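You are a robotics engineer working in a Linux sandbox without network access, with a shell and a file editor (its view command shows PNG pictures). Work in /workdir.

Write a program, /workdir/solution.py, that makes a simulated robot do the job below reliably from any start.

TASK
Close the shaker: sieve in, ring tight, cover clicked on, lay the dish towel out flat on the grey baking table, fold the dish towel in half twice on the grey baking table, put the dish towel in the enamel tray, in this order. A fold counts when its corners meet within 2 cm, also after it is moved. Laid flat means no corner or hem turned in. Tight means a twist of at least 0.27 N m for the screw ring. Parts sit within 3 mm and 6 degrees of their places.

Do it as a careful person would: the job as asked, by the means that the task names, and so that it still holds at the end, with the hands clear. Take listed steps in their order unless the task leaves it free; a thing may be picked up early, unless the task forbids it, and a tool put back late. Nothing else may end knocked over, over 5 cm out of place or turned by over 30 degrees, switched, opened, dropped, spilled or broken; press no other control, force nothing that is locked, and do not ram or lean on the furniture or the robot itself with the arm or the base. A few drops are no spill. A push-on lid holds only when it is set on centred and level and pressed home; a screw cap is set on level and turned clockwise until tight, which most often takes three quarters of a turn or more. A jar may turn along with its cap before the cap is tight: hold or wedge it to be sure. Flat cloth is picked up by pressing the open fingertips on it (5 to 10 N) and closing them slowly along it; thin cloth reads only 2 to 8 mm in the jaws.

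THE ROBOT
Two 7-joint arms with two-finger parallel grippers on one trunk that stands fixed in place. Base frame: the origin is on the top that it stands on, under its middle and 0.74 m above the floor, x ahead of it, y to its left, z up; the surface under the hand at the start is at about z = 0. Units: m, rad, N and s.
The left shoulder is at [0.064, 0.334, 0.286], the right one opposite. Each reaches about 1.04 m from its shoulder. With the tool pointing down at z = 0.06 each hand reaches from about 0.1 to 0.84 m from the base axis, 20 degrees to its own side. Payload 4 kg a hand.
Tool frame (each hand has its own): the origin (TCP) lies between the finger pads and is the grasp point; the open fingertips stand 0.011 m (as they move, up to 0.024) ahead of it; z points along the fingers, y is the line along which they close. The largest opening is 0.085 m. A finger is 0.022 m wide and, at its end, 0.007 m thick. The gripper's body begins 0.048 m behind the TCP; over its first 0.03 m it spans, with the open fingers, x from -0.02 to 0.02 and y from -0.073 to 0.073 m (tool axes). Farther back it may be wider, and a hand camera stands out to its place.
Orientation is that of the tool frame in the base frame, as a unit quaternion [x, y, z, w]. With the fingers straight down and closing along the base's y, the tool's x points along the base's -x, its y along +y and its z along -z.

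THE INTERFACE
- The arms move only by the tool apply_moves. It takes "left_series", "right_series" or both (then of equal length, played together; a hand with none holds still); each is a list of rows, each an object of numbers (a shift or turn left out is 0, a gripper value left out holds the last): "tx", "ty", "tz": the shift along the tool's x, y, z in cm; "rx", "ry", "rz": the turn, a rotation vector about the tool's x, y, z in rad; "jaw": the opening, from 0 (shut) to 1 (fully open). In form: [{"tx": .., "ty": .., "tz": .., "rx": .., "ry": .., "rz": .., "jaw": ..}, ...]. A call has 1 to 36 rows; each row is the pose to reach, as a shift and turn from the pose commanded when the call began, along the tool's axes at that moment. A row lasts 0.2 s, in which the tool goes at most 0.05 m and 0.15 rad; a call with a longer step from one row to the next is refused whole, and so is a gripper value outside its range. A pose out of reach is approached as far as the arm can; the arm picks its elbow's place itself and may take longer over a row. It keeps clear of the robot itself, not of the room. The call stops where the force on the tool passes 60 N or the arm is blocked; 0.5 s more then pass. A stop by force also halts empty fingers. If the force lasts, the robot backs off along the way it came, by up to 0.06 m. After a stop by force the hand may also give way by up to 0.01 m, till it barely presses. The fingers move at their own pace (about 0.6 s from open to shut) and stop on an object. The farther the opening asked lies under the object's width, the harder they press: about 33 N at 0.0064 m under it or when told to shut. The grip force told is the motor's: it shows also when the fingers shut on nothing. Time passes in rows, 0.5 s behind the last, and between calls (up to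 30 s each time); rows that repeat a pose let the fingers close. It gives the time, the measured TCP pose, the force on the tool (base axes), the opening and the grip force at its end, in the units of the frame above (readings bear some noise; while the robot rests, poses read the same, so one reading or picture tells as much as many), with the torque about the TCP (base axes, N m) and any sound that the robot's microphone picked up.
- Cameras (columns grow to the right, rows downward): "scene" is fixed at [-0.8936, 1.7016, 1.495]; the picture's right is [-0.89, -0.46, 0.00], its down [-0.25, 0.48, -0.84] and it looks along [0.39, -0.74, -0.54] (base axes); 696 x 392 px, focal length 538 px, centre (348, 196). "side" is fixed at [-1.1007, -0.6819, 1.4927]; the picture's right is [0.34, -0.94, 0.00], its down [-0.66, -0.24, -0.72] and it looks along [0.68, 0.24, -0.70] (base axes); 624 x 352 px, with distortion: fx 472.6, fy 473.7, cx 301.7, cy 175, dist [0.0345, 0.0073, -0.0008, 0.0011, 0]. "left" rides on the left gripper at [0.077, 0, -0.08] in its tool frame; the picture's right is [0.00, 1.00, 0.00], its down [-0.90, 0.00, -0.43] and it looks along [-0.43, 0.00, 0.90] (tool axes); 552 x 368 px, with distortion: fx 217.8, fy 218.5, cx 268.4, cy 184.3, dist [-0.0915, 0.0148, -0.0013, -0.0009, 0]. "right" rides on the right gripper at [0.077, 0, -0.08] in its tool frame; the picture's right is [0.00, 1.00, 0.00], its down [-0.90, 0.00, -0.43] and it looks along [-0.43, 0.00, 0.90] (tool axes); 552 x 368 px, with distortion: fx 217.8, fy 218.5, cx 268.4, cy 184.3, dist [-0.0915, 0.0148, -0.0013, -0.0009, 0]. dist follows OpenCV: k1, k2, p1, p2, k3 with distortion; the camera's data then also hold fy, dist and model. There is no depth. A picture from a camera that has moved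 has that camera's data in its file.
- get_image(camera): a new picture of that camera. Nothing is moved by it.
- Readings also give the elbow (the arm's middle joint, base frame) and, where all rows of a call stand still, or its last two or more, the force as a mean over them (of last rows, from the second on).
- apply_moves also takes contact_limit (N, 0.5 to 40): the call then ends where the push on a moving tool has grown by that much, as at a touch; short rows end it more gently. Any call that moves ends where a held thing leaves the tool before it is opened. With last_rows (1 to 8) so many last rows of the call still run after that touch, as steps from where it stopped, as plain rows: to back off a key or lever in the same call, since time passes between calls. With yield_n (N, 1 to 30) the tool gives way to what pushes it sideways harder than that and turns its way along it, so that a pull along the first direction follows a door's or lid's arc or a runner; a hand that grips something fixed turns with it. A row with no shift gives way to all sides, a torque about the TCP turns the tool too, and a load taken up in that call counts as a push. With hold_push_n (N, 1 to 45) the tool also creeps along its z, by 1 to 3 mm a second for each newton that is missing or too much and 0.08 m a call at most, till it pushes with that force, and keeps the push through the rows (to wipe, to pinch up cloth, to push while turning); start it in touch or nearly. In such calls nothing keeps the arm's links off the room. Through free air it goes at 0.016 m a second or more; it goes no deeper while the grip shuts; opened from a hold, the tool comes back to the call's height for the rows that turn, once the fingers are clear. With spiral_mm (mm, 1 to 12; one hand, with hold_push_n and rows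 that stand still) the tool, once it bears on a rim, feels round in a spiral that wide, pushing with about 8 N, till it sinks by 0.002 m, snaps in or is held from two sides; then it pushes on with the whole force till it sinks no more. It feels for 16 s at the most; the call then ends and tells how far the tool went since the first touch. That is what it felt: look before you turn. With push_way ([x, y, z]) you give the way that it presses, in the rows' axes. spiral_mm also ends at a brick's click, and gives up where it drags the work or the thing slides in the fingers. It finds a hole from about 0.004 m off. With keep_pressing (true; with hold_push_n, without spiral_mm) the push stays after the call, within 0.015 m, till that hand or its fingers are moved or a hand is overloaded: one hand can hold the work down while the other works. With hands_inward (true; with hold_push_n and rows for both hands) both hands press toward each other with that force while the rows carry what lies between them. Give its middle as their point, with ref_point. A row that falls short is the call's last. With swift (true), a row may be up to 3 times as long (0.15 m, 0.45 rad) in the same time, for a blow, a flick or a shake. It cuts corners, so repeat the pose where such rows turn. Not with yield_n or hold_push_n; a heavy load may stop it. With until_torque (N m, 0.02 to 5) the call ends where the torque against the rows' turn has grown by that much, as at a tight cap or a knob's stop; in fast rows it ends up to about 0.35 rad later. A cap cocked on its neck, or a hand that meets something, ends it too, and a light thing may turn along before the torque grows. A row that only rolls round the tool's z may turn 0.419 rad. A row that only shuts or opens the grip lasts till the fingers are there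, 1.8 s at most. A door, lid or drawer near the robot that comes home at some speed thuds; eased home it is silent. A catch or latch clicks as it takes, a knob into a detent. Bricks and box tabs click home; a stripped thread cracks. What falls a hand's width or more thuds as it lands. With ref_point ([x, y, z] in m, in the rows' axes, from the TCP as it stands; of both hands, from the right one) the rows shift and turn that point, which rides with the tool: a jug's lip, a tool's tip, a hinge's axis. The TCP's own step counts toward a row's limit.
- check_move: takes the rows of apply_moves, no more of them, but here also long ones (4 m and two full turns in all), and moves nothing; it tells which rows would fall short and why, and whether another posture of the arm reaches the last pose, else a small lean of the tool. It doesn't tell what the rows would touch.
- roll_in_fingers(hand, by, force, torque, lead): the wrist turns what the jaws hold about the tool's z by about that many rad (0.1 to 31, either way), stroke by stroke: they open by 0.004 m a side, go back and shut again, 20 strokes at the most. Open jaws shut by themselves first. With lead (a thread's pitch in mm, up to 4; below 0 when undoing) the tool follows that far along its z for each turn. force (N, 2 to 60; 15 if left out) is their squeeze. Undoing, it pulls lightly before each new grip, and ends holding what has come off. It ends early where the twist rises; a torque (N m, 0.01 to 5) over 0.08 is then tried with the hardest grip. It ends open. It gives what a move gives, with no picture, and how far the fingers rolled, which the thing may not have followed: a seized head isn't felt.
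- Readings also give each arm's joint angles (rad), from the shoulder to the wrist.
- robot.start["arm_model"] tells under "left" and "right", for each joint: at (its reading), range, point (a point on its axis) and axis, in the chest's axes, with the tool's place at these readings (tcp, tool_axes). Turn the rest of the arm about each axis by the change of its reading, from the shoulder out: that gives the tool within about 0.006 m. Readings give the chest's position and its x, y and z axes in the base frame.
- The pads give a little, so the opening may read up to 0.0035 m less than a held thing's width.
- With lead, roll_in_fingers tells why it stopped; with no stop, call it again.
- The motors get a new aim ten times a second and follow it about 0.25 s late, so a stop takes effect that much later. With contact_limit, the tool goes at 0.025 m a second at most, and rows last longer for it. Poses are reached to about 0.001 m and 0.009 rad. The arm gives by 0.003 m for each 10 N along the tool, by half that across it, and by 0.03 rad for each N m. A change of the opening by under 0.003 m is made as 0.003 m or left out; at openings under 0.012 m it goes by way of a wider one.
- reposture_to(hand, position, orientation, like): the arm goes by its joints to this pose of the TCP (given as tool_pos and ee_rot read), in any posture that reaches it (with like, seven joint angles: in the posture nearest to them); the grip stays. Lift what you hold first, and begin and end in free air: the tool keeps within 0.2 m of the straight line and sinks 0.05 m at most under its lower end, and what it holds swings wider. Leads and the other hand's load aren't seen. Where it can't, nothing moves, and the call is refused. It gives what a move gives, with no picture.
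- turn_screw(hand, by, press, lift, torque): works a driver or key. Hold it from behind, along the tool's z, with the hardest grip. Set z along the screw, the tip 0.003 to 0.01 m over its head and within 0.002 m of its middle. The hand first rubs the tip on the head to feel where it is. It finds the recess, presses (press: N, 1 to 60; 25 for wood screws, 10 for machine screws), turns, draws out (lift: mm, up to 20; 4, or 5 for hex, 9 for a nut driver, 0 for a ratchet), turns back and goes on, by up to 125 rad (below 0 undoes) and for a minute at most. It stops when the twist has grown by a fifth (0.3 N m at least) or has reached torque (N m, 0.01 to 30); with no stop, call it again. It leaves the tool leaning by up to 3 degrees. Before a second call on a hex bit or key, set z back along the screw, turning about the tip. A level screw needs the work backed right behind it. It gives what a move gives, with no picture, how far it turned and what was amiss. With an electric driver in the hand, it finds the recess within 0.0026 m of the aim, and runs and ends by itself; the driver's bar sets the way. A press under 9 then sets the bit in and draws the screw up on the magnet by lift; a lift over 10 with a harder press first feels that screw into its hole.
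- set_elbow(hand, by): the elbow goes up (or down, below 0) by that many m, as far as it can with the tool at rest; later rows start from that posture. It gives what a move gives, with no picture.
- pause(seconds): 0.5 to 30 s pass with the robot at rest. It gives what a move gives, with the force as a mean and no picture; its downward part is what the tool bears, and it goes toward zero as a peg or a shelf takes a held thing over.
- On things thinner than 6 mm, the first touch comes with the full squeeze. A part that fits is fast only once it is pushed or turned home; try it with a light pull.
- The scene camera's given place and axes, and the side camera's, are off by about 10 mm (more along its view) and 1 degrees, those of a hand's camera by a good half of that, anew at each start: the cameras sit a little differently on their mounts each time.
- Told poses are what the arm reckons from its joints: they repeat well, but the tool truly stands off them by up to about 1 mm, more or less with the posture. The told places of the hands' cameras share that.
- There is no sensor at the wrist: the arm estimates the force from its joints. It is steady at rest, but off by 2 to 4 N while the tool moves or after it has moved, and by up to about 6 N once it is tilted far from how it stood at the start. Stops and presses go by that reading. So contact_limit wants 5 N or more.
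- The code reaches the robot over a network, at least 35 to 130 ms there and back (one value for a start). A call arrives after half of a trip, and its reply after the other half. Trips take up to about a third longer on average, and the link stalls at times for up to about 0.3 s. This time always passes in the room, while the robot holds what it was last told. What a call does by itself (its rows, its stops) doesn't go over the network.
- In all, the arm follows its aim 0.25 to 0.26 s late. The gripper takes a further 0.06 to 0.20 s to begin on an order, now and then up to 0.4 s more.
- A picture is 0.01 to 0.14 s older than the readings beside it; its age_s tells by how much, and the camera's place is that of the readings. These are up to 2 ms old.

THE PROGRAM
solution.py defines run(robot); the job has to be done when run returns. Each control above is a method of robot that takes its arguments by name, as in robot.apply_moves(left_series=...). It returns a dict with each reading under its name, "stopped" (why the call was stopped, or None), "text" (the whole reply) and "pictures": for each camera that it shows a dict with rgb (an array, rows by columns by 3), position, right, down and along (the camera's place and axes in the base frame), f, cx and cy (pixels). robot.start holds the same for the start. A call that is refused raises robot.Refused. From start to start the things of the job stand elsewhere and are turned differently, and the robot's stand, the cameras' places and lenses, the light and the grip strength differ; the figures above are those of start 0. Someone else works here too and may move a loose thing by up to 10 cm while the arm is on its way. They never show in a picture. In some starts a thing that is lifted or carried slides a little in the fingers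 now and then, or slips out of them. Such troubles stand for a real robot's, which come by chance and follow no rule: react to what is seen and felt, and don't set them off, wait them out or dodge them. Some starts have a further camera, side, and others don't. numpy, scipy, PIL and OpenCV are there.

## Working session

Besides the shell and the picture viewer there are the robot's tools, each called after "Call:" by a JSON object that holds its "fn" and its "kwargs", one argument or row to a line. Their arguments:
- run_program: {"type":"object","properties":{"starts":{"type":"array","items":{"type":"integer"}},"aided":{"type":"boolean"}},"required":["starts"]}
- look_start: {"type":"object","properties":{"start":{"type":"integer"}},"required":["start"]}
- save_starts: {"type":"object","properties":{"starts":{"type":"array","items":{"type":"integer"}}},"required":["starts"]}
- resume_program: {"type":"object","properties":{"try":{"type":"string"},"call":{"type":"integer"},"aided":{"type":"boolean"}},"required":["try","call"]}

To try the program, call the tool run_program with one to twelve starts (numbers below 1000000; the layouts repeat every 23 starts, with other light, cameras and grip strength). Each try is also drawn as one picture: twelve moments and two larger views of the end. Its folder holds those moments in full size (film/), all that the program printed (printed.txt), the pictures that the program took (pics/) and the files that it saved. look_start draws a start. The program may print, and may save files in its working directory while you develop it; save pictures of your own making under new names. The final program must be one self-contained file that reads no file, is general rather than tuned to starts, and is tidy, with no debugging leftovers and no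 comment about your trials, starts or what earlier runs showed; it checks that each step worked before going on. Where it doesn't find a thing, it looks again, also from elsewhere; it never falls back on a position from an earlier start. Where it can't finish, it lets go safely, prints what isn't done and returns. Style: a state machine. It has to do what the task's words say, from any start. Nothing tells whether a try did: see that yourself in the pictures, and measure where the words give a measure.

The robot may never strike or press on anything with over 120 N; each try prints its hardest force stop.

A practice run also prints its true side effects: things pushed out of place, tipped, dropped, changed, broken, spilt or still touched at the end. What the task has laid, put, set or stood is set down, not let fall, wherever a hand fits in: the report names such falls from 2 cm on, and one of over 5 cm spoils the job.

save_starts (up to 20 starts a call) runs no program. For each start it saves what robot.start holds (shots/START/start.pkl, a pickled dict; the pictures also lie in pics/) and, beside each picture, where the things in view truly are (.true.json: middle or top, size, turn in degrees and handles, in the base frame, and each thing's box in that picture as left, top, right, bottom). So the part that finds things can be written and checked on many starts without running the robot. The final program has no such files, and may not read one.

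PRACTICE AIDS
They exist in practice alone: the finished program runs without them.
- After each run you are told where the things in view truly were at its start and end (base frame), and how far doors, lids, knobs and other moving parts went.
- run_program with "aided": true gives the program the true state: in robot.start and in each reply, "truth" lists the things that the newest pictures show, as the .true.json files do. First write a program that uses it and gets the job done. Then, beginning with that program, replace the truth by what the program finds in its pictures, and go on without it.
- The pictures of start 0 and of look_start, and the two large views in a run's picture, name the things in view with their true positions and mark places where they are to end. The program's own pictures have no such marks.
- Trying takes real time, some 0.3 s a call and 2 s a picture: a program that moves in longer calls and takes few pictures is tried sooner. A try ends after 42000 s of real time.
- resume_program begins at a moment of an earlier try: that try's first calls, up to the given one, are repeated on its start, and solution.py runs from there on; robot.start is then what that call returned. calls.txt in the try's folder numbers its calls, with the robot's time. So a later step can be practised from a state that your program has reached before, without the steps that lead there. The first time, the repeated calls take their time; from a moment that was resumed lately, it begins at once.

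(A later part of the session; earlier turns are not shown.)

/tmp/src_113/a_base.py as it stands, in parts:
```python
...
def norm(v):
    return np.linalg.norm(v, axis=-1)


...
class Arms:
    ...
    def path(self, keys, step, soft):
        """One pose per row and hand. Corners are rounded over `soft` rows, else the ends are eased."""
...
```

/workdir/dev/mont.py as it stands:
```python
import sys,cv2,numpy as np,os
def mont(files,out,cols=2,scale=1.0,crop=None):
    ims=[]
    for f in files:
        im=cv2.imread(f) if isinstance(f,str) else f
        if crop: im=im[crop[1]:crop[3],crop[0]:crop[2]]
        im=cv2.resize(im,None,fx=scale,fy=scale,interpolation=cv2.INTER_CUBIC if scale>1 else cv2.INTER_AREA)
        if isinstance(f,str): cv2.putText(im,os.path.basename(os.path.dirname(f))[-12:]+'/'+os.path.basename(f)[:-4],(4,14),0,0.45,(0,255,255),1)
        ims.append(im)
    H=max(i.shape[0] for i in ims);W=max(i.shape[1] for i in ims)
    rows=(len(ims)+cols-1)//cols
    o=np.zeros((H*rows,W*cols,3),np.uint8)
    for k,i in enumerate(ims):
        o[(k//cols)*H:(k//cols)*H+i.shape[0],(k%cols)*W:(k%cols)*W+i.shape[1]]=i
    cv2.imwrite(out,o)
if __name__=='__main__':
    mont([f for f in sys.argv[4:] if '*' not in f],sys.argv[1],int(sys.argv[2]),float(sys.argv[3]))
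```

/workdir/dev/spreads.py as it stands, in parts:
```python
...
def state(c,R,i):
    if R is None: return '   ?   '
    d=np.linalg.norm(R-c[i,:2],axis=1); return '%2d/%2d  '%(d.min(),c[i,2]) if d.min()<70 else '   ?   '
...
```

```bash
cd /workdir; cat > dev/stack.py <<'E'
"per second fold: the four corners (T Ti Bi B) in the packet's frame at each stage, and the largest gap"
import sys,re,numpy as np
def cs(l): return np.array([[int(v) for v in p.split()] for p in re.findall(r'\(([-\d ]+)\)',l)])
for d in sys.argv[1:]:
    L=open(d+'/log.txt').read().split('\n'); order=None; on=False; state=''
    for i,l in enumerate(L):
        if l.startswith('GAPS') and '(' in l: c=cs(l); tag=l.split()[1]
        if l.startswith('STATE'): state=l[6:l.index(' call')]
        if l.startswith('STATE first fold'): order=[np.argmax(c@w) for w in((1,-1,0),(1,1,0),(-1,1,0),(-1,-1,0))]; flat=c[order,2]
        if l.startswith('CENTRED'):
            if order is None:
                f=np.argsort(-c[:,0]); T=max(f[:2],key=lambda k:c[k,2]-c[k,1]*.01); T=int(open(d+'/top').read()) if __import__('os').path.exists(d+'/top') else T
                Ti=[k for k in f[:2] if k!=T][0]; order=[T,Ti,(T+2)%4,(Ti+2)%4]; flat=None
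            h=c[order]; on=True; print(d[5:],'order',''.join(map(str,order)),'flat z',flat,'half: lower short y',h[1,1]-h[0,1],h[2,1]-h[3,1],'lower-upper x',h[1,0]-h[0,0],h[2,0]-h[3,0],l[l.index(']]')+3:])
        if state in('inspect','untangle','take out'): on=False
        if on and l.startswith('GAPS') and '(' in l and (tag in('landed','pressed','taut') or tag=='survey'):
            q=c[order].astype(float); u=np.array([0.995,0.1,0])
            if state=='inspect tray':
                r=[x for x in L[i:i+4] if x.startswith('RECT')]
                if r:
                    r=np.array(eval(r[0][5:r[0].index(' sides')]),float); u=np.r_[r[1]-r[0]+r[2]-r[3],0]; u/=np.linalg.norm(u); u*=np.sign(u[:2]@(q.mean(0)[:2]-r.mean(0)))
            v=np.cross([0,0,1],u); x,y=q@u,q@v; D=np.linalg.norm(q[:,None]-q,axis=-1)
            print('   %-8s x'%(tag if tag!='survey' else state[8:]),np.round(x-x.max()).astype(int),'y',np.round(y-y.max()).astype(int),'z',c[order,2],'gap %.0f (2D %.0f)'%(D.max(),np.linalg.norm(q[:,None,:2]-q[:,:2],axis=-1).max()))
        if on and l.startswith(('STAGGER','FAILED')): print('      ',l[:60] if l[0]=='F' else ' '.join(l.split()[:3]))
E
echo 3 > runs/114_start205/top; python3 dev/stack.py runs/114_start205 runs/113_start205; grep -A22 "^GAPS landed" runs/114_start205/log.txt | cut -c1-170; grep -E "^(RECT|STAGGER|INSIDE)" runs/114_start205/log.txt; cd runs/114_start205; python3 ../../dev/mont.py /tmp/m.png 3 1 *pressed.png *taut.png $(ls p*l.png | tail -2) $(ls p*r.png | tail -2)
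```

```text
114_start205 order 3210 flat z None half: lower short y 2 10 lower-upper x 2 1 [-2.5, -7.4, 2.3, -6.2]
   landed   x [  0   0 -10  -1] y [-5  0 -3 -9] z [7 7 5 1] gap 12 (2D 11)
   pressed  x [  0   0 -10   0] y [-5  0 -3 -9] z [9 9 5 1] gap 12 (2D 11)
   taut     x [ 0 -1 -9  0] y [-3  0 -3 -9] z [6 5 3 1] gap 11 (2D 11)
   quarter  x [  0   0 -10   0] y [-2  0 -2 -8] z [8 6 5 2] gap 12 (2D 12)
       STAGGER left 4
   tray     x [ -8  -9 -14   0] y [-5  0 -6 -5] z [12 11  8  6] gap 14 (2D 14)
       STAGGER right 7
113_start205 order 3210 flat z [1 1 1 1] half: lower short y 2 10 lower-upper x 2 1 [-3.0, -7.5, 1.0, -6.5]
   landed   x [-6  0 -5 -1] y [ -6   0  -1 -20] z [9 8 3 1] gap 21 (2D 20)
   quarter  x [-7  0 -5 -1] y [ -5   0  -1 -20] z [9 8 3 1] gap 21 (2D 20)
       STAGGER 1 [549,
   tray     x [-18  -5  -6   0] y [ -9   0  -1 -19] z [15 17  7  5] gap 23 (2D 20)
GAPS landed (548 67 1) (538 72 5) (548 76 7) (548 71 7) 01:11 32:5 03:7 12:10 02:10 13:10 0.26
21 apply t=334.3(8) l [0.3423, -0.1145, 0.036] F[-0.2, -1.0, -0.8] w0.0248 g0
22 apply t=335.9(11) l [0.3449, -0.1434, 0.0975] F[-1.2, -1.4, 0.9] w0.0248 g0
23 apply t=338.0(15) l [0.5326, 0.0344, 0.0733] F[-1.2, -3.1, 3.9] w0.0000 g31
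24 apply t=338.9(6) l [0.5336, 0.0336, 0.0306] F[0.4, -1.9, 1.7] w0.0000 g31
25 apply t=340.3(11) l [0.5334, 0.0334, 0.0287] F[-0.5, -1.9, 5.1] w0.0000 g32
GAPS pressed (549 66 1) (539 71 5) (548 75 9) (549 70 9) 01:11 32:5 03:8 12:10 02:12 13:10 0.26
27 apply t=342.8(20) r [0.5426, -0.1281, 0.0245] F[-2.1, 5.6, 0.5] w0.0036 g9
GAPS taut (550 44 1) (540 49 3) (548 53 5) (549 50 6) 01:11 32:3 03:7 12:9 02:10 13:9 0.26
29 apply t=343.8(6) r [0.5442, -0.1298, 0.0326] F[-2.4, 1.4, -0.8] w0.0244 g0
30 apply t=345.3(8) r [0.5464, -0.159, 0.0948] F[-2.7, 1.2, -0.9] w0.0244 g0
31 apply t=346.3(3) l [0.5327, 0.0336, 0.0772] F[0.1, -0.6, 1.7] w0.0000 g31
STATE find tray call 31 t 346.3
32 apply t=350.1(3) l [0.4902, 0.1792, 0.2808] F[1.5, -2.1, 3.8] w0.0851 g0 r [0.2016, -0.6324, 0.3104] F[-0.2, 1.1, 0.4] w0.0851 g0
33 pic p033r
TRAY [0.182, -0.641, 0.0] 28 0.7295
STATE inspect quarter call 33 t 350.1
34 apply t=354.5(3) l [0.4896, 0.1795, 0.2799] F[0.8, -2.3, 3.9] w0.0851 g0 r [0.4901, -0.179, 0.278] F[-0.8, -0.7, 0.0] w0.0851 g0
35 pic p035l
36 pic p036r
GAPS survey (552 45 2) (541 50 5) (551 53 6) (551 51 8) 01:12 32:2 03:8 12:10 02:9 13:10 0.27
RECT [[325, -140], [567, -116], [547, 52], [307, 29]] sides [243, 169, 241, 171] bulge 7 skew -4 blunt [4, 8, 1, 24]
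37 apply t=357.3(1) l [0.5086, -0.0147, 0.0636] F[0.8, -1.2, 1.8] w0.0851 g0
RECT [[278, -96], [624, -101], [625, 142], [282, 141]] sides [346, 243, 343, 237] bulge 7 skew 1 blunt [11, 3, 3, 1]
RECT [[325, -140], [567, -116], [547, 52], [307, 29]] sides [243, 169, 241, 171] bulge 7 skew -4 blunt [4, 8, 1, 24]
STAGGER left 4 [[548, 51], [549, 51], [546, 54]] [547, 52, 0] [[0.119, -0.993, 0.0], [-0.995, -0.095, 0.0]]
INSIDE -0.006
RECT [[116, -788], [308, -645], [204, -507], [8, -667]] sides [239, 173, 252, 162] bulge 6 skew -6 blunt [4, 7, 4, 5]
STAGGER right 7 [[198, -513], [203, -508], [203, -508]] [204, -507, 0] [[0.605, -0.796, 0.0], [-0.775, -0.632, 0.0]]
```

View /tmp/m.png

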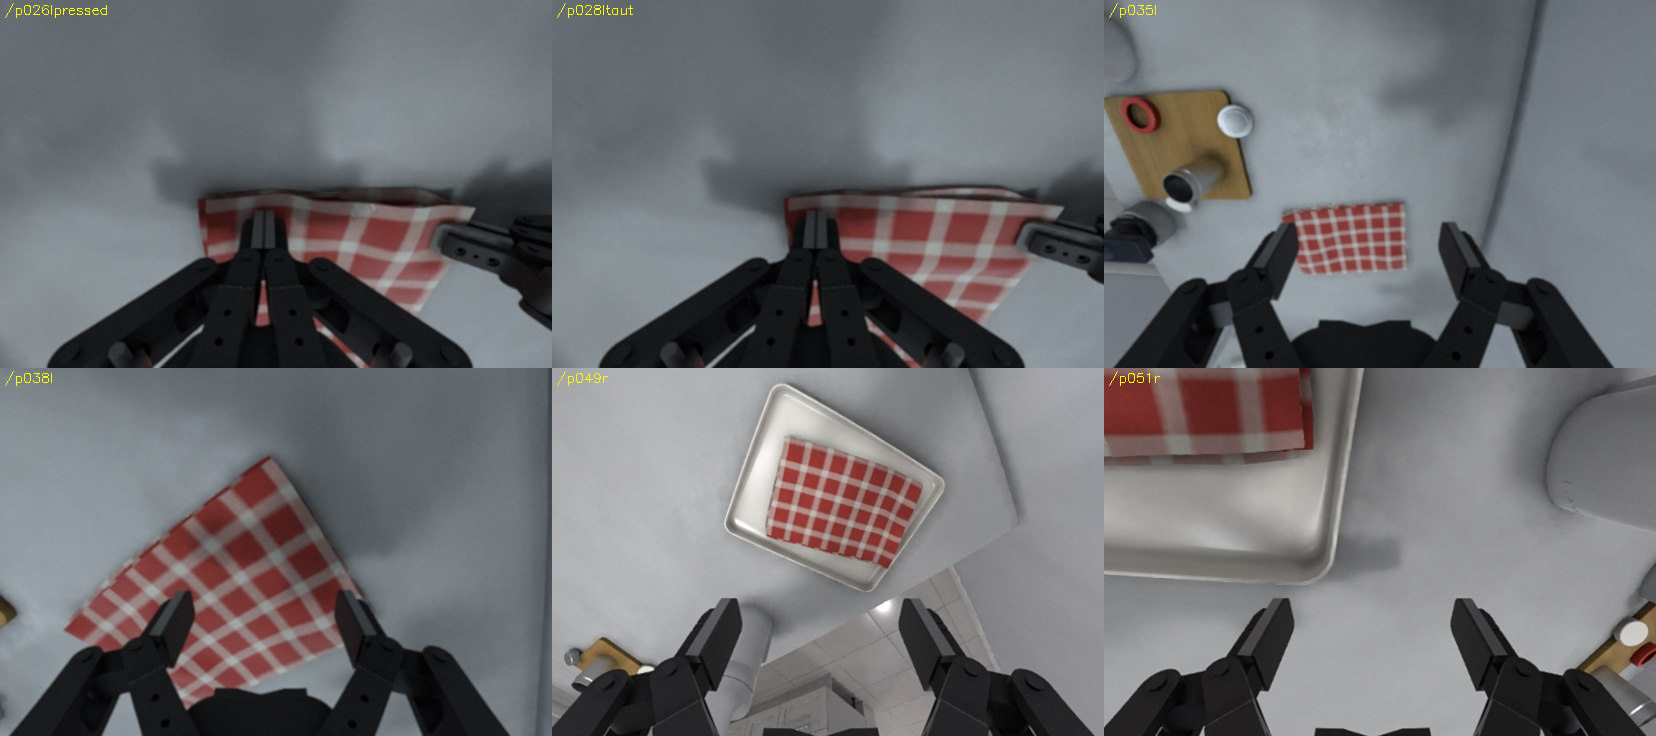

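```bash
cd /workdir; cp -r src /tmp/src_114; wc -l src/*.py; cat src/z_main.py
```

```text
   277 src/a_base.py
   160 src/b_view.py
   189 src/c_parts.py
   437 src/d_shaker.py
   265 src/e_sight.py
   569 src/f_towel.py
   208 src/z_main.py
  2105 total


# ---------------------------------------------------------------- the state machine

State = collections.namedtuple('State', 'action step visits on_failure')
TIME_LIMIT = 1100               # after so many seconds the towel is not laid out any more
TROUBLE = (Failed, ValueError, IndexError, cv2.error)   # the others come of a picture that lacks what was expected


class Job:
    """Each state does one thing and names the next. A failure leads, by way of free hands, to the state's fallback."""

    STEPS = ('sieve in', 'ring tight', 'cover clicked on', 'towel laid flat', 'first fold', 'second fold', 'towel in the tray')

    def __init__(self, robot):
        self.arms = Arms(robot)
        self.eyes = Eyes(self.arms)
        self.shaker = Shaker(self.arms, self.eyes)
        self.spreading = self.folding = None
        self.outline = self.corners = self.hem = self.tray = None   # what was last seen
        self.flaws = None                                           # which corners could not be smoothed
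        self.spreads = self.pulls = 0                               # since the towel was last folded
        self.visits = collections.Counter()
        self.states = {
            'look round': State(self.look_round, 0, 3, 'look round'),
            'sieve': State(self.sieve, 0, 4, 'sieve'),
            'ring': State(self.ring, 1, 4, 'ring'),
            'cover': State(self.cover, 2, 4, 'cover'),
            'turn to towel': State(self.turn_to_towel, 3, 3, 'turn to towel'),
            'untangle': State(self.untangle, 3, 20, 'inspect'),
            'inspect': State(self.inspect, 3, 120, 'untangle'),
            'spread': State(self.spread, 3, 32, 'inspect'),
            'inspect corners': State(self.inspect_corners, 3, 80, 'inspect'),
            'smooth': State(self.smooth, 3, 32, 'inspect'),
            'square up': State(self.square_up, 3, 32, 'inspect'),
            'first fold': State(self.first_fold, 4, 12, 'inspect'),
            'inspect half': State(self.inspect_half, 4, 24, 'inspect'),
            'second fold': State(self.second_fold, 5, 16, 'inspect half'),
            'find tray': State(self.find_tray, 6, 16, 'find tray'),
            'inspect quarter': State(self.inspect_quarter, 5, 16, 'inspect'),
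            'put away': State(self.put_away, 6, 10, 'find tray'),
            'inspect tray': State(self.inspect_tray, 6, 10, 'take out'),
            'take out': State(self.take_out, 3, 10, 'inspect'),
        }

    def run(self, name='look round'):
        while name != 'done':
            state = self.states[name]
            self.visits[name] += 1
            say('STATE', name, 'call', self.arms.calls, 't', self.arms.reading['time'])  # DEV
            if name in getattr(self, 'stop', ()) or self.arms.reading['time'] > getattr(self, 'until', 1e9) + 110 * (state.step > 3 and name != 'first fold'): return  # DEV
            too_late = state.step <= self.STEPS.index('towel laid flat') and self.arms.reading['time'] > TIME_LIMIT
            if too_late or self.visits[name] > state.visits:
                return print('Not done:', ', '.join(self.STEPS[state.step:]))
            try:
                name = state.action()
            except TROUBLE as trouble:
                print(f"{name}, at {self.arms.reading['time']:.0f} s: {trouble}")
                say('FAILED', name, trouble)  # DEV
                self.free_hands()
                name = state.on_failure
        print('Done:', ', '.join(self.STEPS))

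    def free_hands(self):
        for _ in range(3):
            try:
                return self.spreading.let_go() if self.spreading else self.shaker.recover()
            except Failed as trouble:
                print(f'letting go: {trouble}')
                say('FAILED letting go', trouble)  # DEV

    # -- the shaker

    def look_round(self):
        self.shaker.prepare()
        return 'sieve'

    def sieve(self):
        self.shaker.put_sieve_in()
        return 'ring'

    def ring(self):
        self.shaker.screw_ring_on()
        return 'cover'

    def cover(self):
        self.shaker.click_cover_on()
        ring = RING.solid(self.shaker.can + Z * RING.seat, Z)
        self.spreading, self.folding = (kind(self.arms, self.eyes, self.shaker.board, [ring]) for kind in (Spreading, Folding))
        return 'turn to towel'

    # -- laying the towel flat

    def turn_to_towel(self):
        self.spreading.take_posture()
        return 'untangle'

    def untangle(self):
        self.flaws = None
        self.spreading.untangle(filter(self.spreading.clear, self.outline.tips()) if self.outline else ())
        return 'inspect'

    def inspect(self):
        self.outline = None
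        self.outline = self.spreading.survey()
        self.corners = self.outline.rectangle(LONG, SHORT, 0.025, stretch=(0.06, 0.28))
        if self.corners is not None and self.spreading.in_place(self.corners):
            return 'inspect corners'
        self.hem = self.outline.long_hem(self.spreading.clear)
        return 'spread' if self.hem else 'untangle'

    def inspect_corners(self):
        """Corners are smoothed where they lie; spreading the towel anew turns up what is tucked under."""
        if self.flaws is None:
            return 'smooth'
        if not self.flaws.any():
            if abs(skew(self.corners)) > 0.003 + 0.001 * self.pulls:
                return 'square up'
            if self.outline.rectangle(LONG, SHORT, 0.017, stretch=(0.03, 0.16)) is not None:
                return 'first fold'
        missing = self.outline.bluntness(self.corners)
        tips = [Tip(corner - out * gap, out, PI / 2) for corner, out, gap in zip(self.corners, outward(self.corners), missing)]
        lacks = missing + self.flaws
        self.hem = tips[:2] if lacks[:2].sum() < lacks[2:].sum() else tips[2:]
        return 'spread'

    def patience(self):
        """The longer the work takes, the more is let pass."""
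        return 0.001 * max(0, self.spreads - 5)

    def spread(self):
        self.flaws, self.spreads = None, self.spreads + 1
        self.spreading.spread(self.hem, self.outline.centre)
        return 'inspect'

    def smooth(self):
        """The far right corner will end on top of the others, where nothing holds it down."""
        spots, most = list(zip(self.corners, outward(self.corners))), BLUNTEST + self.patience()
        missing, tallest = self.outline.bluntness(self.corners), (0.0065, 0.011, 0.011, 0.011)
        flaws = np.zeros(4, bool)
        for hem in ({'left': 1, 'right': 0}, {'left': 2, 'right': 3}):
            seen = self.spreading.smooth(*({h: values[i] for h, i in hem.items()} for values in (spots, missing, tallest)), most)
            for hand, index in hem.items():
                flaws[index] = seen[hand].lack > most or (index == 0 and seen[hand].height > most)
        self.flaws = flaws
        return 'inspect'

    def square_up(self):
        self.pulls += 1
        self.spreading.square_up(self.corners)
        return 'inspect'

    # -- folding it and putting it away

    def first_fold(self):
        self.flaws, self.spreads, self.pulls = None, 0, 0
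        self.folding.first_fold(self.outline, self.corners)
        return 'inspect half'

    def see_packet(self, long, short, height):
        for _ in range(2):
            self.outline = self.folding.survey(height)
            self.corners = self.outline.rectangle(long, short, 0.019)
            if self.corners is not None:
                return
        raise Failed('the corners do not meet')

    def inspect_half(self):
        self.see_packet(SHORT + 0.004, LONG / 2 - 0.01, 0.004)
        return 'second fold'

    def second_fold(self):
        self.folding.second_fold(self.outline, self.corners, firmly=self.visits['second fold'] % 2 == 0)
        return 'find tray'

    def find_tray(self):
        self.tray = self.folding.find_tray()
        return 'inspect quarter'

    def inspect_quarter(self):
        self.see_packet(LONG / 2, SHORT / 2, 0.008)
        gap = self.folding.corner_gap('left', self.corners, np.argmax(self.corners @ (1, 1, 0)))
        self.folding.approach(Towel.SURVEY)
        if gap > 0.018:
            raise Failed(f'the corners lie {1000 * gap:.0f} mm apart')
        return 'put away'

    def put_away(self):
        self.folding.put_away(self.corners, self.tray)
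        return 'inspect tray'

    def inspect_tray(self):
        self.outline, inside = self.folding.see_in_tray(self.tray)
        corners = self.outline.rectangle(LONG / 2, SHORT / 2, 0.028)
        if not inside or corners is None:
            raise Failed('the towel does not lie folded inside the tray')
        gap = self.folding.corner_gap('right', corners, np.argmax(corners @ self.tray.axes @ (1, 1, 0)))
        if gap > 0.018:
            raise Failed(f'the corners lie {1000 * gap:.0f} mm apart')
        return 'done'

    def take_out(self):
        self.spreading.untangle([Tip(self.outline.centre + Z * 0.005, X, 0)])
        return 'inspect'


def run(robot):
    Job(robot).run()
```

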